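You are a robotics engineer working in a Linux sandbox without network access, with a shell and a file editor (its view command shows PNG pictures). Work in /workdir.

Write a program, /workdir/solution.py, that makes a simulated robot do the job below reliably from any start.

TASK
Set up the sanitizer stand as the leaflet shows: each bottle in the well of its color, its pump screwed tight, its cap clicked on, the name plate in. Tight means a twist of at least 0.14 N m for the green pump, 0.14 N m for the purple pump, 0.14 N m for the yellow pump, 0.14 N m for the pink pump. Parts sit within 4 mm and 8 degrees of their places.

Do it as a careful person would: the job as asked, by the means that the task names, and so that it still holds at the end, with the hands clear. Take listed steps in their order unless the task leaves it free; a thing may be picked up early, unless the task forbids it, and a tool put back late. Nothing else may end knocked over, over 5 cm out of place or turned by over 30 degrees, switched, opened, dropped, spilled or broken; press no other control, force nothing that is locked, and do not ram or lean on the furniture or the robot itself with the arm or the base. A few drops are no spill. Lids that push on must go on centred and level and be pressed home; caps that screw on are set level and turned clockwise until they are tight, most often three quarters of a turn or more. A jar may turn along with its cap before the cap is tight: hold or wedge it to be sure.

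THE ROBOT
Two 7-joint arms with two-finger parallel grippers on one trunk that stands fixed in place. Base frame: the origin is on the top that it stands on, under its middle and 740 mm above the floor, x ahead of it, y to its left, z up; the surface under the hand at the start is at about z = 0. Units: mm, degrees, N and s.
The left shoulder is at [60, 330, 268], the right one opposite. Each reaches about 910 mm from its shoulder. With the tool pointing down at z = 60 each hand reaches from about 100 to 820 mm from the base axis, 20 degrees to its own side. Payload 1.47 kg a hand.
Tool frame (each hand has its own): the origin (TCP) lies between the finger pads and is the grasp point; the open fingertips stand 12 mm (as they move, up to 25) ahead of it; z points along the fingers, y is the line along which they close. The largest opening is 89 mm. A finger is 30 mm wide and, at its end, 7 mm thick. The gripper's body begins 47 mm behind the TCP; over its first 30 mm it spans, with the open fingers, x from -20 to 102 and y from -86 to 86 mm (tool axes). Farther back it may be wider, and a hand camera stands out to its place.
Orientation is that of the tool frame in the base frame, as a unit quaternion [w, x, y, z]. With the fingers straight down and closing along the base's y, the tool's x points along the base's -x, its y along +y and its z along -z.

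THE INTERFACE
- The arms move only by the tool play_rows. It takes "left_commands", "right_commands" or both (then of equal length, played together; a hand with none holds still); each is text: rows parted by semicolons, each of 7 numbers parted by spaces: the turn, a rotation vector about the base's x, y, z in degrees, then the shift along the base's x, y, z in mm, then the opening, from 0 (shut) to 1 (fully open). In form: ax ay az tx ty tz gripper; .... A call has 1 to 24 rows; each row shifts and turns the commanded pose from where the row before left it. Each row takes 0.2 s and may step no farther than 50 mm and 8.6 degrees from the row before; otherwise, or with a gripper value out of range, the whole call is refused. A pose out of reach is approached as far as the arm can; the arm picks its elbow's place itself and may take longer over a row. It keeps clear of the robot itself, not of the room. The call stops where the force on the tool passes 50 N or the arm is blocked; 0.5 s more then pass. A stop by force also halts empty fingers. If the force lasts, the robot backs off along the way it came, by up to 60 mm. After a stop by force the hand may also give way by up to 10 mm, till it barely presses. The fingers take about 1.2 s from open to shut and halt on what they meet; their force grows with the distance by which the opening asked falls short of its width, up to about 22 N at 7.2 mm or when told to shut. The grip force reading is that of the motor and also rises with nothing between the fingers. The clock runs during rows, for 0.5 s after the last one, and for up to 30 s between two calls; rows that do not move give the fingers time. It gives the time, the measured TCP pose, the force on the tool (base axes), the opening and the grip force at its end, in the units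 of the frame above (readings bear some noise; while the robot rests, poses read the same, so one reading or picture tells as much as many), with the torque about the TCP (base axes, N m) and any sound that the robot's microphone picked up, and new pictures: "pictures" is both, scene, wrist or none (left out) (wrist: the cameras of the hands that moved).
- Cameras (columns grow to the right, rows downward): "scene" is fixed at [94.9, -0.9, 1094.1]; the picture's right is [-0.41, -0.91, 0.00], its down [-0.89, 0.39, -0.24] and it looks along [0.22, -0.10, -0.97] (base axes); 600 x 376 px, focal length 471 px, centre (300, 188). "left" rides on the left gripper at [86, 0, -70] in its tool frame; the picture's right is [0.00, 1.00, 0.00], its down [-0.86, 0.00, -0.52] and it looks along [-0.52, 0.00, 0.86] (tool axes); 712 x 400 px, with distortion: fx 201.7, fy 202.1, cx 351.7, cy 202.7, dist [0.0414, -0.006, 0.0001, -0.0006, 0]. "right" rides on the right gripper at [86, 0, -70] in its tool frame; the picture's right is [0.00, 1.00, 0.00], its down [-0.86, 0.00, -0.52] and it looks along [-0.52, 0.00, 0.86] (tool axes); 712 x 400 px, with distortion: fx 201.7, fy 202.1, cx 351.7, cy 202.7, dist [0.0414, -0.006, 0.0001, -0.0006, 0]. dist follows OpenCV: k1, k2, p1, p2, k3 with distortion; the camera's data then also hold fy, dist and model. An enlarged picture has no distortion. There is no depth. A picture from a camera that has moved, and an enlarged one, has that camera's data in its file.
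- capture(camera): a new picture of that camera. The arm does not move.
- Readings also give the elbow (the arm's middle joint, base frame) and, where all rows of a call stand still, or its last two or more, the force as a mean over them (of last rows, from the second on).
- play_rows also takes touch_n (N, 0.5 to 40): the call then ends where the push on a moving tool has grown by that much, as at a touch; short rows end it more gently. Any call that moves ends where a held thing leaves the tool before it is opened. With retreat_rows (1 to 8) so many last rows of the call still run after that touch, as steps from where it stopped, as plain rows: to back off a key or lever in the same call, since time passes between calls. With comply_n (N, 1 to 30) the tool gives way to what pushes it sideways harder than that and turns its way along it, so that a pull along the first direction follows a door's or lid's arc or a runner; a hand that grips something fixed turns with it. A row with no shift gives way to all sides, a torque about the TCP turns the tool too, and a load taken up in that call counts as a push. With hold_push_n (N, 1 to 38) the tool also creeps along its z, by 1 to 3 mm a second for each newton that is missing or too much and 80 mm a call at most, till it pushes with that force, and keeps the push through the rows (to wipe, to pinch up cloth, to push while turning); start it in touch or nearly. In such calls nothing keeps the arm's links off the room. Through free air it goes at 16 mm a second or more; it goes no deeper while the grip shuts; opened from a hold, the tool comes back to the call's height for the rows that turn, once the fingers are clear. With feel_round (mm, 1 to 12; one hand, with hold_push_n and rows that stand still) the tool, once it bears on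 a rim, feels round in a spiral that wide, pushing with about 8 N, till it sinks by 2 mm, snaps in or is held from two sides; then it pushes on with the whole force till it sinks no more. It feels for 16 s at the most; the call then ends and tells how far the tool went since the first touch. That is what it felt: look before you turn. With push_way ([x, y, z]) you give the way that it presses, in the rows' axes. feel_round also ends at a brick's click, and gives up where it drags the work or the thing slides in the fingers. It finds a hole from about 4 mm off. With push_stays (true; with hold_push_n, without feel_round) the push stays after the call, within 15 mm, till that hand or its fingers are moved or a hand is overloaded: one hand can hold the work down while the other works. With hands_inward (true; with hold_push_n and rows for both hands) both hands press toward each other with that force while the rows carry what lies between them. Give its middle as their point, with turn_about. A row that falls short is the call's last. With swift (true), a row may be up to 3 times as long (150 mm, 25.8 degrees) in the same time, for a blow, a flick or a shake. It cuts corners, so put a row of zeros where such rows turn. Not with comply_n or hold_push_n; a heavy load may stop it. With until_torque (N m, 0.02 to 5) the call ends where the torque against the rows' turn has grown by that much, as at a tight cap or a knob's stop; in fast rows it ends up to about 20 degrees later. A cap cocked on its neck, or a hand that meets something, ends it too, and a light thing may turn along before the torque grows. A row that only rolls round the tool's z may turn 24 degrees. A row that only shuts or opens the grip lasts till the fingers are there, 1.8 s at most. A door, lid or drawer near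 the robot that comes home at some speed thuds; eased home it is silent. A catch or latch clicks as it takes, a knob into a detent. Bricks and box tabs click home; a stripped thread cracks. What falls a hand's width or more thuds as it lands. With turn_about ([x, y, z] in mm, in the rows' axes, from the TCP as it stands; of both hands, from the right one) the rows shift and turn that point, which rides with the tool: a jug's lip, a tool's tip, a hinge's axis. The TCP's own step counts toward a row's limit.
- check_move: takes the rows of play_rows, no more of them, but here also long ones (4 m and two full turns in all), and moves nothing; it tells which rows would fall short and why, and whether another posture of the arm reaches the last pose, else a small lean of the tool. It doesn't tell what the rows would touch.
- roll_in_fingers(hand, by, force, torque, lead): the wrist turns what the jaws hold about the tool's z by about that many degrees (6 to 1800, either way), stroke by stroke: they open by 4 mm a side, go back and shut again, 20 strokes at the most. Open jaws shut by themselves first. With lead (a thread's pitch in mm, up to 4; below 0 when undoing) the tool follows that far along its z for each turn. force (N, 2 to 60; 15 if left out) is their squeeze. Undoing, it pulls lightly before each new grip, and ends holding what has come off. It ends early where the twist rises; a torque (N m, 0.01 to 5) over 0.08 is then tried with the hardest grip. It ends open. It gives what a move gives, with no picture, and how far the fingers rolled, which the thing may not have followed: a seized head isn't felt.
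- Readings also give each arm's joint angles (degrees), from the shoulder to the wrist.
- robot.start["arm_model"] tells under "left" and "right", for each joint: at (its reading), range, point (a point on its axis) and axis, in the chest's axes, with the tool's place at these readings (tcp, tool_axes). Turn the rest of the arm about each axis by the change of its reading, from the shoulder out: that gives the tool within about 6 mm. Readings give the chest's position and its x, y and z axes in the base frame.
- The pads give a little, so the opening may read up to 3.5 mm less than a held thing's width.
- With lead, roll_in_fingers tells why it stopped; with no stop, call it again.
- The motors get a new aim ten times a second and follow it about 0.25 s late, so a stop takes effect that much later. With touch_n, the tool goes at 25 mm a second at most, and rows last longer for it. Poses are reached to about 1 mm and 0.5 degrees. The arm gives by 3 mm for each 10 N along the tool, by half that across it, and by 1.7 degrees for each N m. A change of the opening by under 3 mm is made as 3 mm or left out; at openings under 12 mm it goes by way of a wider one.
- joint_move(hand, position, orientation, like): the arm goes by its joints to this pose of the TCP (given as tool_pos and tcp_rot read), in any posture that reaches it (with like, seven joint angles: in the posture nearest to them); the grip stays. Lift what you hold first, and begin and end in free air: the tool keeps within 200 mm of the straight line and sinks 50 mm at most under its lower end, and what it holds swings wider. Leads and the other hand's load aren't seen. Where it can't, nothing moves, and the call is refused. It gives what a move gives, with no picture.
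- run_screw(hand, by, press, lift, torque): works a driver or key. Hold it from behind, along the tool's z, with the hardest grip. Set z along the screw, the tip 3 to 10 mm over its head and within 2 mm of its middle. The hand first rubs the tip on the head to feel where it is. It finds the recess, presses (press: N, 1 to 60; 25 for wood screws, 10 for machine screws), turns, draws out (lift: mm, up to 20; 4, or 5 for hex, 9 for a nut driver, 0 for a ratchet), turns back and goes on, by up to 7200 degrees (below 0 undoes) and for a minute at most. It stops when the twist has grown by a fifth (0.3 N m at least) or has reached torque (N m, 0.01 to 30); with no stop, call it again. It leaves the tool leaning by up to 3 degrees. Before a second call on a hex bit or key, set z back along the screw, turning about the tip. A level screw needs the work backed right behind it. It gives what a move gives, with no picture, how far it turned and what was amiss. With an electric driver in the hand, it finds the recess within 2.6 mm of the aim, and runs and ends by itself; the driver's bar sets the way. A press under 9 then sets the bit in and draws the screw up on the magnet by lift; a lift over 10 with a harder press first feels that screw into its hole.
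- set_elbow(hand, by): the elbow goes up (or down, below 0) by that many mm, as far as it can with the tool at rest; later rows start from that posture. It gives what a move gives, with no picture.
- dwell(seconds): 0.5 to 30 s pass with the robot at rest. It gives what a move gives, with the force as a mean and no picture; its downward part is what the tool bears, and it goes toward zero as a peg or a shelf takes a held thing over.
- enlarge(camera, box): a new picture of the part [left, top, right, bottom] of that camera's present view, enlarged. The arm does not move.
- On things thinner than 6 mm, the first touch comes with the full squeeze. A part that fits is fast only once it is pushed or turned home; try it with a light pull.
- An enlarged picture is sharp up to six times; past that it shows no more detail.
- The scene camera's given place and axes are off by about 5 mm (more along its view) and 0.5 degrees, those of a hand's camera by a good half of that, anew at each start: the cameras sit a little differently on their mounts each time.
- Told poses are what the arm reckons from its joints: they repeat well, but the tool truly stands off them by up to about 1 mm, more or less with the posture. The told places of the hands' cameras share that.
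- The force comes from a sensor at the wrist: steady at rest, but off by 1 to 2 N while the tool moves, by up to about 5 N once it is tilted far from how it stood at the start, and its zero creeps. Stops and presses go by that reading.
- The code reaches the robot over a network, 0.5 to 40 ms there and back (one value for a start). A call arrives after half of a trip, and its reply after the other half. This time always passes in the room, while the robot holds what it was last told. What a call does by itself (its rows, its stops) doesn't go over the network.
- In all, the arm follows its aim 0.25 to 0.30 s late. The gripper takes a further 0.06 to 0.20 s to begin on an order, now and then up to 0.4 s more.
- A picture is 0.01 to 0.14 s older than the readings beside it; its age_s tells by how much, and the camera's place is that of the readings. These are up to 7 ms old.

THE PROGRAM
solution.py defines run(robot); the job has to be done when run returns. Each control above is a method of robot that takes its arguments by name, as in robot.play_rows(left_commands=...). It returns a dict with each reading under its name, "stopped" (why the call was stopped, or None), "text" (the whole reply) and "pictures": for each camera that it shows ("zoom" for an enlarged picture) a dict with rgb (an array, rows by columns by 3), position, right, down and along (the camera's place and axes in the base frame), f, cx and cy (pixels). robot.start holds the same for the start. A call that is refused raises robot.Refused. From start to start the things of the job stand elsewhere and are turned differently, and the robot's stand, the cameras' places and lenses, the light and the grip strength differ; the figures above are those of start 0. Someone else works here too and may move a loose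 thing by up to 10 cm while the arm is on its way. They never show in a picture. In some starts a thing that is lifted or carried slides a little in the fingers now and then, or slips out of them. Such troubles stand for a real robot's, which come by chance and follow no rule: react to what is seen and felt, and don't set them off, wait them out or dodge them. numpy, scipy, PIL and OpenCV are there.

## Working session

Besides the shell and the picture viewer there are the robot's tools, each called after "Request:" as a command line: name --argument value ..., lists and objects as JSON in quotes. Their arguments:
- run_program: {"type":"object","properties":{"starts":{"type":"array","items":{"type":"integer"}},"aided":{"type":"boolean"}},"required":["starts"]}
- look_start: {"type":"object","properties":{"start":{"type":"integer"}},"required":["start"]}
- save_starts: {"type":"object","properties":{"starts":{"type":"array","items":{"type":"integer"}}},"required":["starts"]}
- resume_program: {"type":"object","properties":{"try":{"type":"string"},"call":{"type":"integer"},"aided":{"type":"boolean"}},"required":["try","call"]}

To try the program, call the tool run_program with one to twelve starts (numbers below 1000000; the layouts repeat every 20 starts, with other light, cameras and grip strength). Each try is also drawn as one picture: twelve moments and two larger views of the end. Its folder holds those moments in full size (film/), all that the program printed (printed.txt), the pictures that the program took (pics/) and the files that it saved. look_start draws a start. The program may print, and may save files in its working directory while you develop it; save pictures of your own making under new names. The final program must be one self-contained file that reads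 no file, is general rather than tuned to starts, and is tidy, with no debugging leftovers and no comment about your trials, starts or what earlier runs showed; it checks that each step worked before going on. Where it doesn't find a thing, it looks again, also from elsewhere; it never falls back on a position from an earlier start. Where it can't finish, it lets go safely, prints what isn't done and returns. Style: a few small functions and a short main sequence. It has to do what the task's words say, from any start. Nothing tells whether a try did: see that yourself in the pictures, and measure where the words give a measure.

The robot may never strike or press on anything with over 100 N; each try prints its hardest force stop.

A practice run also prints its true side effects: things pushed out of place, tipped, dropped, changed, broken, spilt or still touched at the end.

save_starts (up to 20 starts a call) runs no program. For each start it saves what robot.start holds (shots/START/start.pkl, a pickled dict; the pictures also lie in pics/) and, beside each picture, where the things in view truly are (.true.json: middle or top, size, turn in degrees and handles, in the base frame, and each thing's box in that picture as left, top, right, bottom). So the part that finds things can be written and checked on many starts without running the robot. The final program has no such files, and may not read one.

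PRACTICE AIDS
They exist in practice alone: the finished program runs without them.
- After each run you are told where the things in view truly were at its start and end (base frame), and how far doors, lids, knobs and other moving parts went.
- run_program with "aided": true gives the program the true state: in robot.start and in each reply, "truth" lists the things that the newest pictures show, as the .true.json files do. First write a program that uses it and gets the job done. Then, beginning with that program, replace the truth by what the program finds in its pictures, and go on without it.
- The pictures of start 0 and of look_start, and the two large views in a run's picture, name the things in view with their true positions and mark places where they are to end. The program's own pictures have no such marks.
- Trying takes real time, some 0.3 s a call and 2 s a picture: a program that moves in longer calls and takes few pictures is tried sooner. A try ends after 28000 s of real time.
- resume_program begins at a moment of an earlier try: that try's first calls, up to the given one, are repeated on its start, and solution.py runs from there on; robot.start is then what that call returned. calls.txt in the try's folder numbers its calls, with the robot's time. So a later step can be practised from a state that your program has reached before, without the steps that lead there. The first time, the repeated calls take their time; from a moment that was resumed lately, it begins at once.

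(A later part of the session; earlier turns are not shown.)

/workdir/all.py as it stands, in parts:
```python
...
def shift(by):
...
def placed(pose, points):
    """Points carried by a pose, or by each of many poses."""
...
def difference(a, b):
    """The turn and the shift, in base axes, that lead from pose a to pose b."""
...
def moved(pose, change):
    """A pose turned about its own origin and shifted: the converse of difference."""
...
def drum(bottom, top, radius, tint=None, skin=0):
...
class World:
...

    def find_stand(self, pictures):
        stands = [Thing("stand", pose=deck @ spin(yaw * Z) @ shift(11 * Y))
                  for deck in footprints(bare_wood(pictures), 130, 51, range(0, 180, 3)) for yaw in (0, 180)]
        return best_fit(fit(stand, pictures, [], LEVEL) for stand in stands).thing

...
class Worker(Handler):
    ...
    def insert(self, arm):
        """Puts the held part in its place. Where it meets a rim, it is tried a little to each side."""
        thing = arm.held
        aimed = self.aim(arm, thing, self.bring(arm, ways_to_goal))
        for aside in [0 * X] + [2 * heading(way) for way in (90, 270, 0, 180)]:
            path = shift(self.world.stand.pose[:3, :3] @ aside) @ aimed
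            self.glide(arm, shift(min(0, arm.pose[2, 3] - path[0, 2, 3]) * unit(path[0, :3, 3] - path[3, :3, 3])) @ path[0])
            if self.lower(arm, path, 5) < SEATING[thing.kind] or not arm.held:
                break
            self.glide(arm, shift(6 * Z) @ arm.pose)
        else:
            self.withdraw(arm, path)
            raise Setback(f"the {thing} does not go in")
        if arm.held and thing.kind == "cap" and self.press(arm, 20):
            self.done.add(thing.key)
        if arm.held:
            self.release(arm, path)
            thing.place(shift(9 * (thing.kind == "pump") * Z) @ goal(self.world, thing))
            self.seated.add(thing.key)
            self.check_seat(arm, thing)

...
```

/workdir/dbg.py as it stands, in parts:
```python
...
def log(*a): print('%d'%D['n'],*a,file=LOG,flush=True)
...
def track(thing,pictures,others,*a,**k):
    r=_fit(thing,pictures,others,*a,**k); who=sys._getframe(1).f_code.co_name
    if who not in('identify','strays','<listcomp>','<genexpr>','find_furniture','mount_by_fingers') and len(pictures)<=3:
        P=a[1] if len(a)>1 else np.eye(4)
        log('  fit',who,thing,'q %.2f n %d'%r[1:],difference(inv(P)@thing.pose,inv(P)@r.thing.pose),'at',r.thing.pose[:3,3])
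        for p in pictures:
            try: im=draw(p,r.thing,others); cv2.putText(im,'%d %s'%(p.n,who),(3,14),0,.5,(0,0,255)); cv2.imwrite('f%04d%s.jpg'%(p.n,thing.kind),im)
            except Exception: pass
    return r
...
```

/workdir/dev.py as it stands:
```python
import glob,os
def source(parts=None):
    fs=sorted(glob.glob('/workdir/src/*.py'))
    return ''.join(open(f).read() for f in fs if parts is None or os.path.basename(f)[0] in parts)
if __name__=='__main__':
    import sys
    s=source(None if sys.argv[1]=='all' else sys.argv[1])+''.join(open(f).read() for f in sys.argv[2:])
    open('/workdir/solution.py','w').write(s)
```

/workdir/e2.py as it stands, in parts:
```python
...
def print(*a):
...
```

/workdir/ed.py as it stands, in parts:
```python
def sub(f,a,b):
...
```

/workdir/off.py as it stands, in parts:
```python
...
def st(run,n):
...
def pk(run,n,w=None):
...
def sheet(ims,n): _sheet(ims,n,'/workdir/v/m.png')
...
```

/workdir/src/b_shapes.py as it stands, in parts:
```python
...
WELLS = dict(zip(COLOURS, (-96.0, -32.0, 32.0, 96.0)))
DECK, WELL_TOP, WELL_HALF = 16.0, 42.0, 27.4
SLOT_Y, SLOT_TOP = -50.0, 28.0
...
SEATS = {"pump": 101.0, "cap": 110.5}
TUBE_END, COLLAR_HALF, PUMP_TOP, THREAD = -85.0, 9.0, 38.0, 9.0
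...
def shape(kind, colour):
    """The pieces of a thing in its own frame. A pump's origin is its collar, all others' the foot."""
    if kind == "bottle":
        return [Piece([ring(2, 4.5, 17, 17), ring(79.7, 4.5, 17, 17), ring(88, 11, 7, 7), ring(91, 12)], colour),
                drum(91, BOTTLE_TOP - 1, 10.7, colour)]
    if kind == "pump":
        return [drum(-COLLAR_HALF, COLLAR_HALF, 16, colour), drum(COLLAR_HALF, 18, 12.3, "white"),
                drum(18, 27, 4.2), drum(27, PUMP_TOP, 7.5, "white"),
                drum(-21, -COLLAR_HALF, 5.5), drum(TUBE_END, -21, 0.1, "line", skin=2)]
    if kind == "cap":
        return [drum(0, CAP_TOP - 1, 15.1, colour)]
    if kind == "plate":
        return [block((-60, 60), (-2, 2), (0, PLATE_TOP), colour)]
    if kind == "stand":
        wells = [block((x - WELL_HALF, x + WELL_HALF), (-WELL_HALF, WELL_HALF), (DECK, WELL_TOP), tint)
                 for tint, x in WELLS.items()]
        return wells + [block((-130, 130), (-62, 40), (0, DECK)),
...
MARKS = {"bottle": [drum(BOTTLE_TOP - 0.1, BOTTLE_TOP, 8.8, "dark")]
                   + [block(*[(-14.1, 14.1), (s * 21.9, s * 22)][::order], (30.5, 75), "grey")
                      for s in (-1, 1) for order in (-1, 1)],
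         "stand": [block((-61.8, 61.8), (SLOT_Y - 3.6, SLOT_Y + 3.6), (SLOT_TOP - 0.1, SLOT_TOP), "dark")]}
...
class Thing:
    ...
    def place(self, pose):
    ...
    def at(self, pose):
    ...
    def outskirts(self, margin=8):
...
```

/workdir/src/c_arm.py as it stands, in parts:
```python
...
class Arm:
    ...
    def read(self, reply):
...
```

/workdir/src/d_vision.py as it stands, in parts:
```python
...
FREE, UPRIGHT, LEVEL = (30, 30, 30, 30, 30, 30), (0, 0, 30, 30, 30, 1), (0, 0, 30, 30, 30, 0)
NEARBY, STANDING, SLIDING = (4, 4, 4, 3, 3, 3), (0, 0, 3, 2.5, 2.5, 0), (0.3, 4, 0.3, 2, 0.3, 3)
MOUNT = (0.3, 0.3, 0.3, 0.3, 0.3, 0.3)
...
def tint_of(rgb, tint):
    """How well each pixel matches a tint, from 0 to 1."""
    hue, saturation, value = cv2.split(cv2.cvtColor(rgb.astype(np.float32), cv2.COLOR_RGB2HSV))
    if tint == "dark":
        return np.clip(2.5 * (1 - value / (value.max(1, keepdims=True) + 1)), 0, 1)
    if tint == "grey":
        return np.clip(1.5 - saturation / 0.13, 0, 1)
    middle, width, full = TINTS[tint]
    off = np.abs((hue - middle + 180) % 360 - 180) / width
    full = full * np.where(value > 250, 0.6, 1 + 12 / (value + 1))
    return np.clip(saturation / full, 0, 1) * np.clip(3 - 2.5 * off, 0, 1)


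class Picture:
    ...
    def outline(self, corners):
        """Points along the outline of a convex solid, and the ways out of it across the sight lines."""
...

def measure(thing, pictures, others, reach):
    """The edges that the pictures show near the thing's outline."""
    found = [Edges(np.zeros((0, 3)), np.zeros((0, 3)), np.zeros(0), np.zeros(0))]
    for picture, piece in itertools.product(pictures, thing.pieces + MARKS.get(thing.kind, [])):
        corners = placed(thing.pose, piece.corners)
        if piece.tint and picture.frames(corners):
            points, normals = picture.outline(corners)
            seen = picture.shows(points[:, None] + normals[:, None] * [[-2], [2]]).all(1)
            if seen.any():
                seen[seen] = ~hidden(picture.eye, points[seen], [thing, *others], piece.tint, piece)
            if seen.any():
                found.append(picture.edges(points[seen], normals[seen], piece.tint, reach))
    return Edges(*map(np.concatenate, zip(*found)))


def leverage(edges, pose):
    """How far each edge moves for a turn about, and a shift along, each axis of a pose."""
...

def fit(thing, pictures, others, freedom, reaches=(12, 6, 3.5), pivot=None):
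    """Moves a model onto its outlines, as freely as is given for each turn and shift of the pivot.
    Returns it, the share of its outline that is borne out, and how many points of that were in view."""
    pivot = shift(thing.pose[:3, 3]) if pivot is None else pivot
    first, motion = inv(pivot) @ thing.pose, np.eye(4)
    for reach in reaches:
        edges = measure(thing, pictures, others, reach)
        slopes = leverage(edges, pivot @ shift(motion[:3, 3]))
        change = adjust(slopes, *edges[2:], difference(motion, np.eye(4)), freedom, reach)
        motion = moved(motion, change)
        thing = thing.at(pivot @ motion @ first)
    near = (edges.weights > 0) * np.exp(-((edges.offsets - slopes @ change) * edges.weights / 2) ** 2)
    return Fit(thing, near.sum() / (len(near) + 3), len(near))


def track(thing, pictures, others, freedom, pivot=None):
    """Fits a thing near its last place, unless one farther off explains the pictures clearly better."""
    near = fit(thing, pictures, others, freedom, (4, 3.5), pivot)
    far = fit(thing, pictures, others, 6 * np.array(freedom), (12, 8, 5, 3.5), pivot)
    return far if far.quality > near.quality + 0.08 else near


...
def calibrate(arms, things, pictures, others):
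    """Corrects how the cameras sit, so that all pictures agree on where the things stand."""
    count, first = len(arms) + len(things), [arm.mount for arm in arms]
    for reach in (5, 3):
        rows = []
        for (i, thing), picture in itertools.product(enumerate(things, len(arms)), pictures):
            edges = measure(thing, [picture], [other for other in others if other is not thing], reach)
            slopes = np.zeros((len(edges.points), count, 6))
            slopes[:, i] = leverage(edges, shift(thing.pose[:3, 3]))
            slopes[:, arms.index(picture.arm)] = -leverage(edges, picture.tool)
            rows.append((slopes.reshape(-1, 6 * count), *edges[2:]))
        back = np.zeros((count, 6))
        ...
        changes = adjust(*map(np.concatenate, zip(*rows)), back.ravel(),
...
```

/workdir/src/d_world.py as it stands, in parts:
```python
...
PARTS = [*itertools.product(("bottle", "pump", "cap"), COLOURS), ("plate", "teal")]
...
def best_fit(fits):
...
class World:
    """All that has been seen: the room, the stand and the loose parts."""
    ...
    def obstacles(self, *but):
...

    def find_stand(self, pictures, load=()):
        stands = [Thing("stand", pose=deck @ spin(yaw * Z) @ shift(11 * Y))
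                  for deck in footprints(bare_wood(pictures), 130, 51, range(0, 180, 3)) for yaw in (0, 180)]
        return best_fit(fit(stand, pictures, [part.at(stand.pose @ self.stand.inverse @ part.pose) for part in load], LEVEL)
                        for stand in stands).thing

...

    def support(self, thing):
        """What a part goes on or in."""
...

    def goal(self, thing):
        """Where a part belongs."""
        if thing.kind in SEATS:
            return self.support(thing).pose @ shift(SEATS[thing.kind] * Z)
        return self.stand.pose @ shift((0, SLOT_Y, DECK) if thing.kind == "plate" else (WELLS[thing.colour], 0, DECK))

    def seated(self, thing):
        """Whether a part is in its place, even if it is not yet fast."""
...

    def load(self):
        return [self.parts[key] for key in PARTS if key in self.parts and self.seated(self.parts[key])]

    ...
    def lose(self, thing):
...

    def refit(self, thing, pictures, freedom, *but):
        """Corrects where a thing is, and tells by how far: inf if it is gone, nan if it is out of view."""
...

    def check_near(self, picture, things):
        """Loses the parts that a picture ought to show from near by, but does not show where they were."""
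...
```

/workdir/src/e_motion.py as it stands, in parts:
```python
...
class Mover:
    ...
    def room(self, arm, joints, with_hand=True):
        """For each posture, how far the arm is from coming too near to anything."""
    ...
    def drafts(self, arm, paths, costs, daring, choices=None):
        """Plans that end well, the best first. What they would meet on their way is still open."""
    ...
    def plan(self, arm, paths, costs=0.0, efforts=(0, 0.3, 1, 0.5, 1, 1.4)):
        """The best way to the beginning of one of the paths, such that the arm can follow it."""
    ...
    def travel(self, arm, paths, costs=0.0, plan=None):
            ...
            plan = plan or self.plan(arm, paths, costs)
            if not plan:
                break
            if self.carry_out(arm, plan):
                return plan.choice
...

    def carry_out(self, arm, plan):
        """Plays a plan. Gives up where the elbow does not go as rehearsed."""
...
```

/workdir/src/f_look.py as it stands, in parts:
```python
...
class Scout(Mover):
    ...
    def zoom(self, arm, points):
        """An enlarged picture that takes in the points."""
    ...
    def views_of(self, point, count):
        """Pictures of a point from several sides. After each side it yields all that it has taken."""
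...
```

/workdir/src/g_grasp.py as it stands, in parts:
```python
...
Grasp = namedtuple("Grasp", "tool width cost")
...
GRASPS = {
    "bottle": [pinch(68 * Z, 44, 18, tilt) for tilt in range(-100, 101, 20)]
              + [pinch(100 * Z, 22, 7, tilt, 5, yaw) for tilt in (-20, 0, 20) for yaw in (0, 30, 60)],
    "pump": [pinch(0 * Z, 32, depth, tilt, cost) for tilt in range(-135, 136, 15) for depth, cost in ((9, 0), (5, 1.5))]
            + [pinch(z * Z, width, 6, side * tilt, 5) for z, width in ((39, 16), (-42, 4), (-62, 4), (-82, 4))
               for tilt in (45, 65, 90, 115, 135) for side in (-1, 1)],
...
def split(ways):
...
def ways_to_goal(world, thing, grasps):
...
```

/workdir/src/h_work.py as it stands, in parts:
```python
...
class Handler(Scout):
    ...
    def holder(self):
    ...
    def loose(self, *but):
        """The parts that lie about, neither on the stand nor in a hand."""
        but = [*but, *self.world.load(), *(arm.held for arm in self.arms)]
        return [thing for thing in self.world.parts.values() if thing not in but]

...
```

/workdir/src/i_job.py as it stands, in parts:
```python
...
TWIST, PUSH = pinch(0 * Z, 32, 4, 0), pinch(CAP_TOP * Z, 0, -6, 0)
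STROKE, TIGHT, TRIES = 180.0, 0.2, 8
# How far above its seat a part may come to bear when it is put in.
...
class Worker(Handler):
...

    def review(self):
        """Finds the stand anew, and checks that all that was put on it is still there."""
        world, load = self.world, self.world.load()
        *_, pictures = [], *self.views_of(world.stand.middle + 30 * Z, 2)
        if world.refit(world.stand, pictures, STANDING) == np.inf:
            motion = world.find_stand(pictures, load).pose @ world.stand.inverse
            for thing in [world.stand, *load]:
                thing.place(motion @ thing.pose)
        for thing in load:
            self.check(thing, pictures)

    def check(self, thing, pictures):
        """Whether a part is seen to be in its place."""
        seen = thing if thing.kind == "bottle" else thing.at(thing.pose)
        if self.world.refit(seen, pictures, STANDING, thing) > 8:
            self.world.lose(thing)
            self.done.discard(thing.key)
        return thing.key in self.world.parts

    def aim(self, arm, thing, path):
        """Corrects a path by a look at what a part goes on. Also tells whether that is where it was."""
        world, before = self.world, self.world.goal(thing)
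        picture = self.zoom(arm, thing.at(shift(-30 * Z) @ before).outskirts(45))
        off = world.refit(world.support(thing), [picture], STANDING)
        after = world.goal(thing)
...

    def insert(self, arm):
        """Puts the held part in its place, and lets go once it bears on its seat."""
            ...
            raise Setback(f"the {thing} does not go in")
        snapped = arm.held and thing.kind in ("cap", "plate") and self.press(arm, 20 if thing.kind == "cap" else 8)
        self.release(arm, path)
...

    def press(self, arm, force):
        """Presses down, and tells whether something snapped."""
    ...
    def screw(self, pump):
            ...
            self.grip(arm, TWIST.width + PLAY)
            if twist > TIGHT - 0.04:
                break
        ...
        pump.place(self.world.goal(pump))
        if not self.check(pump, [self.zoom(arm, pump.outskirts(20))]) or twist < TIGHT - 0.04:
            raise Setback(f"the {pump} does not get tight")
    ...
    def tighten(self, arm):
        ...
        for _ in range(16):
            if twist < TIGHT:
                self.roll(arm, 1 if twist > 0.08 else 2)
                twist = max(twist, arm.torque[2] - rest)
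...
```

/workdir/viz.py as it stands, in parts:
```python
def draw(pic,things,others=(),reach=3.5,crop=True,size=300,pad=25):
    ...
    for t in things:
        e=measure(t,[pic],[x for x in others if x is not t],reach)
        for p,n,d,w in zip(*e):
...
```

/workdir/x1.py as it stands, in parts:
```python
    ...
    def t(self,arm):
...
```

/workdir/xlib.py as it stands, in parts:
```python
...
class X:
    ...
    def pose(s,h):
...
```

```bash
cd /workdir; W=160 ./L | grep -v "play 3 0.07.*[0-9]  $" | head -150
```

```text
254 advance green pump [342s sim 0]
254 take green pump right cost 20.0 tilt 65 slant 29 [ 417.9 -713.8  101.3] [ 412.8 -731.2   33.7] [346s sim 0]
261   fit refit green pump q 0.86 n 84 [-0.1 -0.3 -0.1 -0.3  0.5 -0.8] at [ 365.9 -721.8   15.9]
267 insert right [362s sim 508]
267   SETBACK insert the right arm has no free way
267 advance green pump [362s sim 508]
267 insert right [362s sim 508]
271   fit measure_hold green pump q 0.59 n 12 [ 0.   0.1 -0.  -0.2 -0.  -0.4] at [352.2 -97.3 241.9]
272   fit refit green bottle q 0.43 n 33 [-0.   0.  -0.   0.   0.5  0. ] at [352.6 -97.3  16. ]
272 review [373s sim 518]
282   fit measure_hold green pump q 0.59 n 12 [ 0.   0.3  0.   0.  -0.   0.1] at [354.1 -97.5 241.8]
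283   fit refit green bottle q 0.50 n 24 [ 0.  -0.  -0.1 -0.3  0.  -0. ] at [353.1 -97.3  16. ]
286   . r play 5 [337.  -91.4 174.1] gap 14.8 F [0.8 0.2 0. ] T -0.08 -0.10 -0.100 stopped in row 7 (right hand): touch 
290   fit refit green pump q 0.68 n 48 [ 0.   0.  -0.  -1.6  0.2 -0. ] at [351.5 -97.1 126. ]
290 screw green pump [412s sim 552]
294   fit refit green bottle q 0.86 n 36 [ 0.  -0.  -0.1 -0.9 -0.2 -0. ] at [352.2 -97.4  16. ]
323   . r play 3 0.07 [352.  -97.9 136.1] gap 32.0 F [ 1.3 -0.1  1.3] T 0.02 0.04 -0.130 stopped in row 8 (right hand): the torque grew by the amount asked 
324   . r play [351.8 -96.7 136.5] gap 42.4 F [ 0.4 -0.2  0.3] T 0.04 0.06 -0.020  
325   . r play [351.9 -96.7 136.5] gap 32.0 F [ 0.6 -0.3  0.5] T 0.06 0.08 -0.020  
326   . r play [352.4 -97.5 136.5] gap 32.0 F [0.8 0.3 0.2] T 0.09 0.06 -0.020  
327   . r play [352.4 -97.3 136.5] gap 32.0 F [0.6 0.3 0.2] T 0.11 0.05 0.010  
328   . r play [352.3 -97.  136.5] gap 32.0 F [0.5 0.4 0.4] T 0.14 0.14 0.100  
329   . r play [352.4 -96.8 136.3] gap 32.0 F [0.9 0.3 0.2] T 0.02 0.13 0.200  
332   fit refit green pump q 0.67 n 45 [ 0.   0.   0.   1.   0.4 -0. ] at [353.2 -97.  117. ]
332 advance pink pump [489s sim 628]
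332 take pink pump right cost 12.5 tilt 75 slant 12 [ 467.3 -573.9  104.6] [ 467.3 -573.9   34.6] [490s sim 628]
337   fit refit pink pump q 0.91 n 90 [ 0.2  0.4  0.  -0.2  0.   0.1] at [ 470.2 -575.2   19.2]
342 insert right [503s sim 645]
345   fit measure_hold pink pump q 0.77 n 70 [ 0.5  0.3 -1.7 -0.  -1.2 -0.4] at [ 335.6 -289.6  241.5]
346   fit refit pink bottle q 0.00 n 0 [0. 0. 0. 0. 0. 0.] at [ 334.4 -289.1   16. ]
346 review [512s sim 652]
354   SETBACK insert the right arm has no free way
354 advance pink pump [532s sim 668]
354 insert right [532s sim 668]
354   SETBACK insert the right arm has no free way
354 advance pink pump [532s sim 668]
354 put_aside right [532s sim 668]
357   fit measure_hold pink pump q 0.84 n 63 [-0.  12.7  1.1 -3.8  1.   3.2] at [401.1  77.2  86.9]
360   fit measure_hold pink pump q 0.71 n 62 [ 0.   0.6 -0.1 -0.1 -0.1  0.1] at [400.2  79.4  88.5]
363   . r play 3 [400.4  75.8  36.1] gap 32.0 F [0.7 0.1 0.3] T 0.00 0.10 -0.020 stopped in row 12 (right hand): touch 
367 advance pink pump [555s sim 694]
369 take pink pump left cost 22.1 tilt 65 slant 25 [401.  126.4 104.7] [401.  126.4  34.7] [561s sim 702]
373   fit refit pink pump q 0.94 n 96 [-1.1  0.4 -0.8 -5.7 -2.   2.9] at [395.1  77.3  20.2]
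373   SETBACK take something has been moved
373 find ('pump', 'pink') [567s sim 710]
380   fit find pink pump q 0.91 n 186 [-0.  -0.  -0.  -0.1 -0.3  1.2] at [395.   77.   21.4]
380 advance pink pump [576s sim 721]
380 take pink pump left cost 19.2 tilt 65 slant 26 [395.9 124.5 107.8] [395.9 124.5  37.8] [577s sim 721]
385   fit refit pink pump q 0.93 n 95 [-0.3 -0.   0.  -0.   0.2 -0.2] at [395.   77.1  21.2]
390 insert left [589s sim 739]
393   fit measure_hold pink pump q 0.89 n 80 [ 0.1  0.1 -0.1  0.3 -0.2  0.6] at [ 334.2 -288.5  240.5]
394   fit refit pink bottle q 0.00 n 0 [0. 0. 0. 0. 0. 0.] at [ 334.5 -288.2   16. ]
394 review [598s sim 747]
408   fit measure_hold pink pump q 0.81 n 80 [-0.1 -0.   0.1 -0.2  0.1  0.3] at [ 334.4 -289.3  242. ]
409   fit refit pink bottle q 0.00 n 0 [0. 0. 0. 0. 0. 0.] at [ 334.2 -288.8   16. ]
411   . l play 5 [ 319.2 -278.9  173.9] gap 14.8 F [ 0.  -0.1  0.5] T -0.10 -0.04 -0.060 stopped in row 8 (left hand): touch 
415   fit refit pink pump q 0.73 n 17 [ 0.  -0.   0.  -0.9 -0.1 -0. ] at [ 333.4 -289.   126. ]
415 screw pink pump [648s sim 799]
420   fit refit pink bottle q 0.16 n 32 [ 0.  -0.   0.1 -0.3 -0.1  0. ] at [ 334.  -288.9   16. ]
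448   . r play 3 0.07 [ 334.1 -288.3  136.3] gap 31.2 F [ 0.5 -0.2  0.5] T -0.02 0.11 -0.130 stopped in row 8 (right hand): the torque grew by the amount asked 
449   . r play [ 334.1 -288.3  136.2] gap 41.6 F [0.6 0.2 0.3] T -0.02 0.09 -0.010  
450   . r play [ 334.1 -288.3  136.3] gap 31.2 F [0.6 0.1 0.5] T 0.00 0.08 -0.010  
451   . r play [ 334.1 -288.3  136.3] gap 31.2 F [0.7 0.1 0.1] T 0.01 0.08 -0.010  
452   . r play [ 334.1 -288.3  136.3] gap 31.2 F [ 0.7 -0.1  0.5] T 0.03 0.09 -0.010  
453   . r play [ 334.1 -288.3  136.3] gap 31.2 F [ 0.5 -0.2  0.3] T 0.02 0.09 -0.010  
454   . r play [ 334.1 -288.5  136.3] gap 31.2 F [ 1.1 -1.   0.1] T -0.17 0.07 0.160  
455   . r play [ 334.1 -288.4  136.3] gap 31.2 F [ 0.8 -0.1  0.1] T -0.01 0.13 0.160  
456   . r play [ 334.1 -288.4  136.3] gap 31.2 F [0.7 0.1 0.2] T -0.02 0.10 0.160  
457   . r play [ 334.1 -288.4  136.3] gap 31.2 F [ 0.8 -0.1  0.3] T 0.01 0.12 0.180  
458   . r play [ 334.2 -288.4  136.3] gap 31.2 F [0.9 0.1 0.3] T -0.03 0.10 0.190  
461   fit refit pink pump q 0.63 n 45 [-0.   0.  -0.   0.7  1.   0. ] at [ 334.9 -287.8  117. ]
461 advance green cap [725s sim 881]
461 take green cap right cost 7.8 tilt 45 slant 45 [ 148.5 -413.1  101.8] [ 148.5 -413.1   31.8] [729s sim 881]
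466   fit refit green cap q 0.86 n 30 [-0.   0.  -0.   0.4  0.2  0. ] at [ 142. -406.    0.]
471 insert right [745s sim 904]
474   fit measure_hold green cap q 0.77 n 14 [-0.  -0.2 -0.   0.3 -0.  -0.4] at [352.9 -98.1 196.9]
475   fit refit green bottle q 0.00 n 0 [0. 0. 0. 0. 0. 0.] at [353.2 -97.3  16. ]
475 review [753s sim 912]
484   fit measure_hold green cap q 0.81 n 15 [-0.  -0.2 -0.   0.3 -0.  -0.3] at [353.2 -97.1 197.5]
485   fit refit green bottle q 0.00 n 0 [0. 0. 0. 0. 0. 0.] at [353.1 -97.5  16. ]
488   . r play 5 [ 359.7 -105.1  159.1] gap 30.8 F [ 0.  -1.8  2.3] T 0.12 -0.09 -0.120 stopped in row 11 (right hand): touch 
489   . r play 20 [ 360.2 -105.5  158. ] gap 30.8 F [-0.2 -2.1  2. ] T 0.02 -0.09 -0.080 heard: snap | stopped in row 12 (right hand): touch snap
493   fit refit green cap q 0.00 n 0 [0. 0. 0. 0. 0. 0.] at [353.1 -97.5 126.5]
493 advance purple cap [790s sim 941]
493 take purple cap right cost 5.0 tilt 0 slant 0 [ 449.3 -493.7  109.9] [ 449.3 -493.7   39.9] [792s sim 941]
497   fit refit purple cap q 0.87 n 34 [ 0.  -0.  -0.   0.3 -0.4  0. ] at [ 449.6 -494.1    4. ]
502 insert right [807s sim 958]
505   fit measure_hold purple cap q 0.82 n 16 [ 0.   0.3 -0.   0.3 -0.  -0.4] at [ 346.  -161.4  195.5]
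506   fit refit purple bottle q 0.68 n 33 [-0.   0.  -0.4  0.3  0.5  0. ] at [ 346.8 -160.8   16. ]
509   . r play 5 [ 347.2 -160.8  163.6] gap 30.4 F [ 0.9 -0.3  1.2] T 0.03 0.09 -0.020 stopped in row 10 (right hand): touch 
510   . r play 20 [ 348.  -160.2  162.4] gap 30.4 F [ 0.6 -0.3  1.9] T -0.01 0.07 -0.010 heard: snap | stopped in row 13 (right hand): touch snap
514   fit refit purple cap q 0.81 n 19 [ 0.  -0.  -0.  -0.4 -0.9  0. ] at [ 346.4 -161.7  126.5]
514 advance yellow cap [831s sim 977]
514 take yellow cap right cost 6.1 tilt 30 slant 30 [ 232.6 -346.4  104. ] [ 232.6 -346.4   34. ] [836s sim 977]
519   fit refit yellow cap q 0.75 n 31 [0.  0.  0.  0.9 0.1 0. ] at [ 226.8 -344.5    0. ]
524 insert right [850s sim 997]
526   fit measure_hold yellow cap q 0.69 n 7 [-0.  -0.1 -0.   0.1 -0.   0.4] at [ 340.2 -224.9  196.2]
527   fit refit yellow bottle q 0.46 n 3 [ 0.   0.  -0.1  0.1 -0.3  0. ] at [ 340.2 -225.1   16. ]
527 review [858s sim 1002]
535   fit measure_hold yellow cap q 0.67 n 8 [-0.  -0.1 -0.  -0.  -0.   0.1] at [ 340.1 -224.6  195.9]
536   fit refit yellow bottle q 0.61 n 5 [ 0.   0.  -0.2  0.3 -0.   0. ] at [ 340.7 -224.8   16. ]
538   . r play 5 [ 343.7 -232.1  162.3] gap 30.4 F [ 0.2 -0.7  1.8] T 0.06 0.02 0.000 stopped in row 11 (right hand): touch 
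539   . r play 20 [ 344.3 -232.2  161.1] gap 30.4 F [-0.1 -0.8  2. ] T 0.08 0.01 -0.010 heard: snap | stopped in row 12 (right hand): touch snap
543   fit refit yellow cap q 0.79 n 14 [ 0.   0.  -0.   0.7 -0.6  0. ] at [ 341.1 -225.4  126.5]
543 advance pink cap [896s sim 1030]
543 take pink cap right cost 4.9 tilt 0 slant 0 [ 231.8 -131.1  105.9] [ 231.8 -131.1   35.9] [900s sim 1030]
549   fit refit pink cap q 0.83 n 34 [-0.   0.  -0.   0.4 -0.   0. ] at [ 232.2 -131.1    0. ]
554 insert right [920s sim 1052]
556   fit measure_hold pink cap q 0.67 n 16 [ 0.   0.6 -0.   0.7 -0.   0.2] at [ 333.1 -288.9  195.9]
557   fit refit pink bottle q 0.70 n 36 [-0.  -0.  -0.2 -0.2  0.2  0. ] at [ 333.8 -288.6   16. ]
559   . r play 5 [ 334.4 -288.3  164.3] gap 30.8 F [0.6 0.  1.8] T -0.02 0.13 -0.020 stopped in row 11 (right hand): touch 
560   . r play 20 [ 334.6 -289.2  162.8] gap 30.8 F [0.6 0.4 2.2] T -0.02 0.13 -0.010 heard: snap | stopped in row 12 (right hand): touch snap
564   fit refit pink cap q 0.83 n 19 [ 0.   0.   0.   0.4 -0.4  0. ] at [ 334.2 -289.   126.5]
564 advance teal plate [939s sim 1069]
565   . r play [ 220.  -606.1  367.6] gap 40.8 F [1.  0.1 0.7] T -0.01 0.15 -0.010  
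565 take teal plate left cost 8.5 tilt 0 slant 0 [251.8  98.1 125.1] [251.8  98.1  55.1] [944s sim 1074]
566   . l play [256.5 104.  253.6] gap 25.6 F [ 0.3  0.2 -0.3] T -0.03 0.05 0.020  
567   . l play [251.8  98.6 125.6] gap 25.6 F [ 0.4  0.1 -0.2] T -0.01 0.07 0.030  
568   . l play [251.8  98.5 125.5] gap 13.6 F [ 0.3  0.2 -0.3] T -0.03 0.05 0.020  
570   fit refit teal plate q 0.54 n 45 [-0.   0.5  0.2  0.5  0.1 -0. ] at [252.2  98.2   4.2]
571   . l play 6 [252.6  98.   74.7] gap 13.6 F [0.3 0.  0. ] T -0.01 0.06 0.020  
572   . l play 6 [252.6  98.1  55.3] gap 13.6 F [ 0.4  0.1 -0.3] T -0.03 0.05 0.030  
573   . l play [252.8  98.   55. ] gap 4.0 F [ 0.4  0.  -0.2] T 0.01 0.07 0.020  
574   . l play [252.6  98.2  75.3] gap 4.0 F [ 0.6 -0.2 -0.3] T 0.03 0.09 0.010  
575   . l play [253.9  98.  125.6] gap 4.0 F [ 0.6  0.  -0.4] T -0.01 0.09 0.020  
575 insert left [957s sim 1092]
576   . l play [ 275.5 -186.3  135. ] gap 4.0 F [ 0.5 -0.1 -0.3] T 0.00 0.08 0.020  
577   fit measure_hold teal plate q 0.77 n 16 [-0.  0.  0. -0.  0.  0.] at [ 283.6 -187.3   84.7]
578   fit refit stand q 0.75 n 68 [-0.  -0.  -0.1 -0.5  0.4  0. ] at [ 343.3 -192.8    0. ]
579   . l play 4 [ 283.9 -186.6   87.1] gap 4.0 F [ 0.4  0.1 -0.1] T -0.02 0.07 0.010  
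580   . l play 4 [ 283.9 -186.5   85.6] gap 4.0 F [ 0.4  0.2 -0.3] T -0.04 0.06 0.010  
581   . l play 5 [ 285.9 -188.6   65.3] gap 4.0 F [ 1.1 -1.2  0.2] T 0.00 0.11 0.010 stopped in row 11 (left hand): touch 
582   . l play 8 [ 285.8 -188.5   65.5] gap 4.0 F [ 1.5 -2.4 -0.1] T -0.07 0.05 0.000 stopped in row 7 (left hand): touch 
583   . l play [ 284.7 -187.8   65.6] gap 14.0 F [ 0.5  0.1 -0.2] T -0.02 0.08 0.010  
584   . l play [ 283.9 -186.6   86.2] gap 14.0 F [ 0.5  0.1 -0.2] T -0.01 0.07 0.010  
585   . l play [ 275.8 -186.   135. ] gap 14.0 F [ 0.5  0.  -0.4] T 0.01 0.07 0.010  
586   fit refit teal plate q 0.75 n 23 [ 0.  -0.   0.1 -4.1 -2.3 -0. ] at [ 289.5 -190.1   16. ]
586 review [976s sim 1109]
595 finish [994s sim 1132]
```

```bash
cd /workdir && cat > /tmp/u2.py <<'E'
exec(open('/workdir/off.py').read())
for n in (267,354):
    w=st('025_start9',n); arm=w.holder(); print(arm.joints,arm.pose[:3,3],arm.pose[:3,2],arm.limits)
    ways=ways_to_goal(w.world,arm.held,[Grasp(inv(arm.hold),arm.width,0)]); print(len(ways))
    for k in range(4):
        t0=time.time(); p=w.plan(arm,*split(ways)); print(p and (round(p.cost,1),p.rises,p.postures[-1]),time.time()-t0)
    P,C=split(ways)
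    for d in (0,.3,1):
        ds=w.drafts(arm,P,C,d); print(d,len(ds),len({x.choice for x in ds}),[round(w.room(arm,x.postures).min()) for x in ds[:20]])
    print('room now',w.room(arm,arm.joints[None]))
E
python3 /tmp/u2.py; ./F 025 345 357 360 272 420 415 570 577 578 586
```

```text
[-40.4  32.2   3.1  94.4 -24.1  74.1  -6.8] [ 416.9 -713.3  101.1] [-0.5 -0.1 -0.9] [[-175. -116. -175.   -3. -175.  -95. -175.]
 [ 175.  118.  175.  181.  175.  178.  175.]]
23
None 0.7452609539031982
(np.float64(6.4), array([0, 0, 0, 0]), array([ -0.8, -63.4,  64.5, 153.1, -11.4,  43.8,  82.7])) 0.5359454154968262
(np.float64(7.3), array([ 0,  0, 30,  0]), array([-71.8, -53.8, 103.4,  87.4,  -3.7, 115.8, 114.9])) 0.641096830368042
(np.float64(9.3), array([0, 0, 0, 0]), array([  3.9,   1. ,  69.4, 122.1, -50.7, 102.1, 134.9])) 0.3370494842529297
0 0 0 []
0.3 1 1 [9]
1 0 0 []
room now [18.5]
[ 39.7 -44.5  12.3 154.6 -12.6  65.7 -96.5] [ 277.8 -155.2  235.9] [ 0.3 -0.2 -0.9] [[-175. -116. -175.   -3. -175.  -95. -175.]
 [ 175.  118.  175.  181.  175.  178.  175.]]
0
None 3.24249267578125e-05
None 7.867813110351562e-06
None 5.4836273193359375e-06
None 5.7220458984375e-06Traceback (most recent call last):
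  File "/tmp/u2.py", line 9, in <module>
    ds=w.drafts(arm,P,C,d); print(d,len(ds),len({x.choice for x in ds}),[round(w.room(arm,x.postures).min()) for x in ds[:20]])
  File "/workdir/all.py", line 905, in drafts
    knots, rises = self.propose(arm, paths[choices, 0], daring)
                                     ~~~~~^^^^^^^^^^^^
IndexError: arrays used as indices must be of integer (or boolean) type
```

View /workdir/v/m.png

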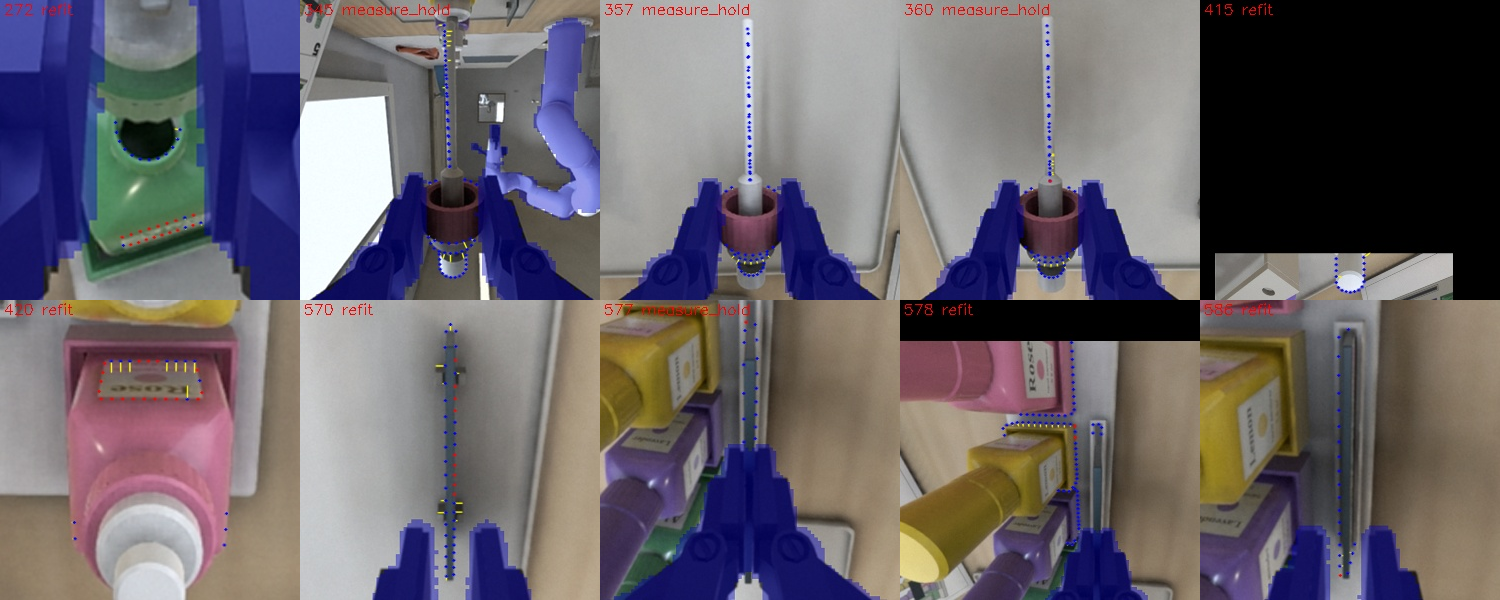

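```bash
cd /workdir && python3 - <<'E'
from ed import sub
V='src/d_vision.py'; Wd='src/d_world.py'
sub(V,'(0.3, 4, 0.3, 2, 0.3, 3)','(0, 4, 0, 2, 0, 3)')
sub(V,'''        return np.clip(1.5 - saturation / 0.13, 0, 1)''','''        most = saturation.max(1, keepdims=True)
        return np.clip((most - saturation) / np.maximum(0.5 * most, 0.13), 0, 1)''')
sub(V,'''def measure(thing, pictures, others, reach):
    """The edges that the pictures show near the thing's outline."""''','''def measure(things, pictures, others, reach):
    """The edges that the pictures show near the outlines of the things."""''')
sub(V,'''    for picture, piece in itertools.product(pictures, thing.pieces + MARKS.get(thing.kind, [])):
''','''    pieces = [(thing, piece) for thing in things for piece in thing.pieces + MARKS.get(thing.kind, [])]
    for picture, (thing, piece) in itertools.product(pictures, pieces):
''')
sub(V,'[thing, *others], piece.tint','[*things, *others], piece.tint')
sub(V,'reaches=(12, 6, 3.5), pivot=None):\n    """Moves a model onto its outlines,','reaches=(12, 6, 3.5), pivot=None, load=()):\n    """Moves a model and its load onto their outlines,')
sub(V,'''        edges = measure(thing, pictures, others, reach)
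        slopes = leverage(edges, pivot @''','''        carried = [part.at(pivot @ motion @ inv(pivot) @ part.pose) for part in load]
        edges = measure([thing, *carried], pictures, others, reach)
        slopes = leverage(edges, pivot @''')
sub(V,'''def track(thing, pictures, others, freedom, pivot=None):''','''def track(thing, pictures, others, freedom, pivot=None, load=()):''')
sub(V,'(4, 3.5), pivot)','(4, 3.5), pivot, load)')
sub(V,'''(12, 8, 5, 3.5), pivot)
    return far if far.quality > near.quality + 0.08 else near''','''(12, 8, 5, 3.5), pivot, load)
    return far if far.quality * min(1, (far.count + 10) / (near.count + 10)) > near.quality + 0.1 else near''')
sub(V,'measure(thing, [picture], [other','measure([thing], [picture], [other')
sub('viz.py','e=measure(t,','e=measure([t],')
sub('b','''drum(-21, -COLLAR_HALF, 5.5), drum(TUBE_END, -21, 0.1, "line", skin=2)]''','''drum(-21, -COLLAR_HALF, 5.5), drum(TUBE_END + 5, -21, 0.1, "line", skin=2),
                drum(TUBE_END, TUBE_END + 5, 2.1, "white")]''')
s=open(Wd).read()
a=s.index('    def support(self'); b=s.index('    def seated(self')
s=s[:a]+'''    def goal(self, thing):
        """Where a part belongs."""
        x, y = (0, SLOT_Y) if thing.kind == "plate" else (WELLS[thing.colour], 0)
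        return self.stand.pose @ shift((x, y, DECK + SEATS.get(thing.kind, 0)))

'''+s[b:]
a=s.index('    def refit(self'); b=s.index('    def check_near(self')
s=s[:a]+'''    def compare(self, thing, pictures, freedom):
        """A thing's pose in the pictures and how far it has moved: inf if it is gone, nan if they do not tell."""
        load = self.load(thing)
        found = track(thing, pictures, self.obstacles(thing, *load), freedom, load=load)
        if found.count < 20 or found.quality < 0.45:
            return thing.pose, np.inf if found.count >= 20 and found.quality < 0.35 else np.nan
        return found.thing.pose, norm(found.thing.bounds - thing.bounds, axis=1).max()

    def refit(self, thing, pictures, freedom):
        pose, distance = self.compare(thing, pictures, freedom)
        self.move(thing, pose)
        return distance

    def move(self, thing, pose):
        for part in self.load(thing):
            part.place(pose @ thing.inverse @ part.pose)
        thing.place(pose)

'''+s[b:]
open(Wd,'w').write(s)
sub(Wd,'''    def load(self):
        return [self.parts[key] for key in PARTS if key in self.parts and self.seated(self.parts[key])]''','''    def load(self, thing):
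        return [part for part in self.parts.values() if thing is self.stand and self.seated(part)]''')
sub(Wd,'def find_stand(self, pictures, load=()):','def find_stand(self, pictures):')
sub(Wd,'''        return best_fit(fit(stand, pictures, [part.at(stand.pose @ self.stand.inverse @ part.pose) for part in load], LEVEL)
                        for stand in stands).thing''','''        return best_fit(fit(stand, pictures, [], LEVEL, load=[part.at(stand.pose @ self.stand.inverse @ part.pose)
                                                              for part in self.load(self.stand)])
                        for stand in stands).thing''')
sub('h','*self.world.load(),','*self.world.load(self.world.stand),')
s=open('src/i_job.py').read()
a=s.index('    def review(self'); b=s.index('    def insert(self')
s=s[:a]+'''    def review(self):
        """Finds the stand anew, and checks that all that was put on it is still there."""
        world, stand = self.world, self.world.stand
        *_, pictures = [], *self.views_of(stand.middle + 30 * Z, 2)
        if world.refit(stand, pictures[1::2], STANDING) == np.inf:
            world.move(stand, world.find_stand(pictures).pose)
        for thing in world.load(stand):
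            self.check(thing, pictures[1::2])

    def check(self, thing, pictures):
        """Whether a part is in its place, as far as the pictures tell."""
        if self.world.compare(thing, pictures, STANDING)[1] > 8:
            self.world.lose(thing)
            self.done.discard(thing.key)
        return thing.key in self.world.parts

    def aim(self, arm, thing, path):
        """Corrects a path to a part's place by a look at the stand. Also tells whether that is where it was."""
        world, before = self.world, self.world.stand.inverse
        pictures = [self.picture(arm), self.zoom(arm, thing.at(shift(-30 * Z) @ world.goal(thing)).outskirts(45))]
        distance = world.refit(world.stand, pictures, STANDING)
        return world.stand.pose @ before @ path, distance < 5

'''+s[b:]
open('src/i_job.py','w').write(s)
sub('i','''thing.kind in ("cap", "plate") and self.press(arm, 20 if thing.kind == "cap" else 8)''','''thing.kind == "cap" and self.press(arm, 20)''')
sub('i','STROKE, TIGHT, TRIES = 180.0, 0.2, 8','STROKE, TIGHT, AMPLY_TIGHT, TRIES = 180.0, 0.18, 0.23, 8')
sub('i','if twist > TIGHT - 0.04:','if twist > TIGHT:')
sub('i','or twist < TIGHT - 0.04:','or twist <= TIGHT:')
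sub('i','if twist < TIGHT:\n','if twist < AMPLY_TIGHT:\n')
sub('i','1 if twist > 0.08 else 2)','2)')
sub('e','''            if not plan:
                break
            if self.carry_out(arm, plan):''','''            if plan and self.carry_out(arm, plan):''')
# dev: truth beside each picture, load in overlays
sub('dbg.py',"who=sys._getframe(1).f_code.co_name\n","who=[n for n in (sys._getframe(i).f_code.co_name for i in (1,2,3)) if n not in('refit','compare')][0]\n")
sub('dbg.py',"'at',r.thing.pose[:3,3])","'at',r.thing.pose[:3,3],true_off(r.thing))")
sub('dbg.py',"im=draw(p,r.thing,others)","im=draw(p,[r.thing]+[x.at(r.thing.pose@thing.inverse@x.pose) for x in k.get('load',())],list(others)+list(k.get('load',()))[:0])")
open('dbg.py','a').write('''NAMES={'green':'aloe','purple':'lavender','yellow':'lemon','pink':'rose'}
def true_off(t):
    name={'bottle':'%s bottle'%NAMES.get(t.colour),'pump':'%s pump'%t.colour,'cap':'%s dust cap'%t.colour,'plate':'name plate','stand':'sanitizer stand'}.get(t.kind)
    x=D.get('now',{}).get(name)
    return '' if not x or 'middle' not in x else 'err %s'%(placed(t.pose,{'bottle':53*Z,'pump':-23.5*Z,'cap':18*Z,'plate':20*Z,'stand':np.array([0,-11,21.])}[t.kind])[0]-x['middle'])
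class Spy:
    def __init__(s,r): s.r=r
    def __getattr__(s,n):
        f=getattr(s.r,n)
        if n not in('capture','enlarge'): return f
        def g(**k):
            r=f(**k); D['now']={t['name']:t for t in r.get('truth') or []}
            if D['now']: print(D['n']+1,{k:(v.get('middle'),v.get('turn')) for k,v in D['now'].items()},file=open('truth.txt','a'))
            return r
        return g
_run=run
def run(robot):
    try: _run(Spy(robot))
    except Exception: log(traceback.format_exc()); raise
    finally: log('END',[time.time()-T0,D['t']])
''')
sub('viz.py',"[x for x in others if x is not t]","[x for x in [*others,*things] if x is not t]")
E
python3 - <<'E'
import json,glob
print(json.load(open(glob.glob('/workdir/shots/9/pics/*scene*.true.json')[0]))['things'][6])
E
cat > /tmp/u3.py <<'E'
exec(open('/workdir/off.py').read())
ims=[]
for run,ns in(('024_start9',(145,208,266)),('025_start9',(271,345,357,360,393,408,474,505,526,577))):
  for n in ns:
    p=pk(run,n); t=min((t for t in p.things if t.key in PARTS),key=lambda t:norm(t.middle-p.tool[:3,3]))
    h=inv(p.tool)@t.pose
    g=min(GRASPS[t.kind],key=lambda g:norm(difference(inv(g.tool),h))) if n not in(357,360) else g
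    t0=t.at(p.tool@inv(g.tool)); P=p.tool@shift(15*Z); o=[x for x in p.things if x is not t]
    r=track(t0,[p],o,SLIDING,P); print(n,t,'%.2f %d'%r[1:],difference(inv(P)@t0.pose,inv(P)@r.thing.pose)[[1,3,5]],end=' | ')
    for turn,dx,dz in((8,0,0),(-8,0,0),(0,4,0),(0,0,5),(5,-3,3)):
        r2=track(t0.at(P@moved(np.eye(4),np.array([0,turn,0,dx,0,dz.__float__()]))@inv(P)@t0.pose),[p],o,SLIDING,P); print('%.2f'%r2[1],difference(inv(P)@t0.pose,inv(P)@r2.thing.pose)[[1,3,5]],end=' ')
    print(); ims.append(draw(p,r.thing,o))
for n in (272,346,420,475,527,578):
    p=pk('025_start9',n); W=World(); W.room=[t for t in p.things if t.key not in PARTS]; W.parts={t.key:t for t in p.things if t.key in PARTS}; W.stand=p.by['stand',None]
    L=W.load(W.stand); r=track(W.stand,[p],W.obstacles(W.stand,*L),STANDING,load=L); print(n,r[1:],difference(W.stand.pose,r.thing.pose))
sheet(ims,5)
E
python3 /tmp/u3.py
```

```text
{'name': 'green pump', 'centre': [343.0, -715.0, 16.0], 'size': [32.0, 32.0, 123.0], 'yaw': -106.0, 'tilt': 90, 'foot_top_z': [-2.0, 34.0], 'box': [482, 209, 509, 259]}
145 purple pump 0.64 33 [ 1.4 -0.   0.6] | 0.55 [5.4 1.3 1.2] 0.54 [-6.6 -1.  -0.2] 0.55 [ 0.9  3.4 -1.6] 0.62 [ 1.1 -1.2  2.3] 0.53 [ 3.8 -2.2  3.6] 
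208 yellow pump 0.72 65 [ 0.7 -0.1 -0.8] | 0.57 [ 7.9  0.6 -0.4] 0.72 [ 0.7  0.4 -1.4] 0.62 [ 1.3  2.9 -2.6] 0.66 [ 1.4 -1.2  1.2] 0.65 [ 4.  -2.7  2.5] 
266 pink pump 0.47 82 [ 0.2 -0.1 -0.4] | 0.51 [ 1.3  1.6 -1.7] 0.50 [ 1.   1.7 -1.7] 0.44 [ 0.8  3.8 -2.5] 0.50 [ 0.8  1.7 -1.7] 0.41 [ 4.5 -3.2  2.1] 
271 green pump 0.59 12 [ 0.1 -0.2 -0.4] | 0.37 [4.5 1.4 1.3] 0.47 [-5.4 -1.8 -3.1] 0.28 [-1.6  2.9 -2.5] 0.31 [-0.1  0.   5.1] 0.60 [-0.5 -2.1  0.9] 
345 pink pump 0.43 80 [ 0.  -0.1 -0.3] | 0.49 [ 0.9  1.7 -1.6] 0.47 [ 0.5  1.7 -1.5] 0.48 [-0.2  2.8 -1.8] 0.48 [ 0.9  1.8 -1.6] 0.37 [ 4.5 -3.1  2.1] 
357 pink pump 0.72 81 [ 0.3 -0.2 -0.3] | 0.60 [ 7.2 -0.2 -0.4] 0.72 [ 0.4 -0.3 -0.3] 0.63 [ 0.4  3.3 -2.2] 0.69 [-1.2 -1.4  1.1] 0.66 [ 4.1 -3.2  1.8] 
360 pink pump 0.56 81 [ 0.6 -0.2 -0.4] | 0.45 [ 7.3 -0.1 -0.3] 0.41 [-7.1 -0.1 -0.2] 0.49 [ 0.7  3.3 -2.1] 0.55 [-1.  -1.5  1.2] 0.51 [ 4.  -3.2  1.9] 
393 pink pump 0.80 91 [ 2.1  1.4 -0.6] | 0.76 [ 5.9  2.9 -2.2] 0.74 [-6.6 -2.4  3.8] 0.72 [ 1.3  2.6 -2.3] 0.78 [ 0.1 -0.8  2.9] 0.76 [4.5 0.3 1.5] 
408 pink pump 0.78 92 [-0.4  0.   1. ] | 0.74 [ 5.9  2.8 -2.1] 0.72 [-7.7 -3.1  4.7] 0.70 [ 1.   2.9 -2. ] 0.78 [ 0.5 -0.7  3.1] 0.72 [4.9 0.3 1.7] 
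474 green cap 0.77 14 [-0.2  0.3 -0.4] | 0.74 [9.  3.1 3.2] 0.79 [-7.3 -1.9 -3.7] 0.79 [ 1.4  3.3 -1.6] 0.81 [ 0.3  1.7 -1.3] 0.81 [ 1.9  2.3 -0.6] 
505 purple cap 0.81 16 [ 0.3  0.3 -0.4] | 0.81 [ 7.5  2.2 -0.9] 0.82 [-4.   0.4 -1.3] 0.75 [-1.1  2.2 -2. ] 0.82 [ 0.1  0.7 -0.7] 0.82 [ 3.7  0.9 -0.4] 
526 yellow cap 0.69 7 [-0.1  0.1  0.4] | 0.69 [7.9 2.8 2.3] 0.71 [-7.8 -2.5 -2.1] 0.62 [ 0.5  3.7 -1.4] 0.73 [-3.  -3.2  1. ] 0.66 [ 5.  -1.4  3.8] 
577 teal plate 0.77 16 [-0. -0.  0.] | 0.76 [ 7.9  4.9 -0.2] 0.80 [-4.5 -3.1  2.2] 0.77 [-0.1  3.9  0. ] 0.83 [ 0. -0.  5.] 0.78 [4.9 0.  2.9] 
272 (np.float64(0.764274836989743), 264) [-0.  -0.   0.2 -0.5  1.1 -0. ]
346 (np.float64(0.5683253944373603), 94) [ 0.   0.   0.4  0.3 -0.  -0. ]
420 (np.float64(0.814622518946227), 161) [-0.  -0.   0.  -0.4  0.2  0. ]
475 (np.float64(0.8505660219039899), 87) [-0.  -0.   0.9  0.1 -0.4  0. ]
527 (np.float64(0.8481039821619347), 207) [ 0.  -0.  -0.1  0.3 -0.3 -0. ]
578 (np.float64(0.7824073429319597), 304) [-0.  -0.  -0.1 -0.8  0.3  0. ]
```

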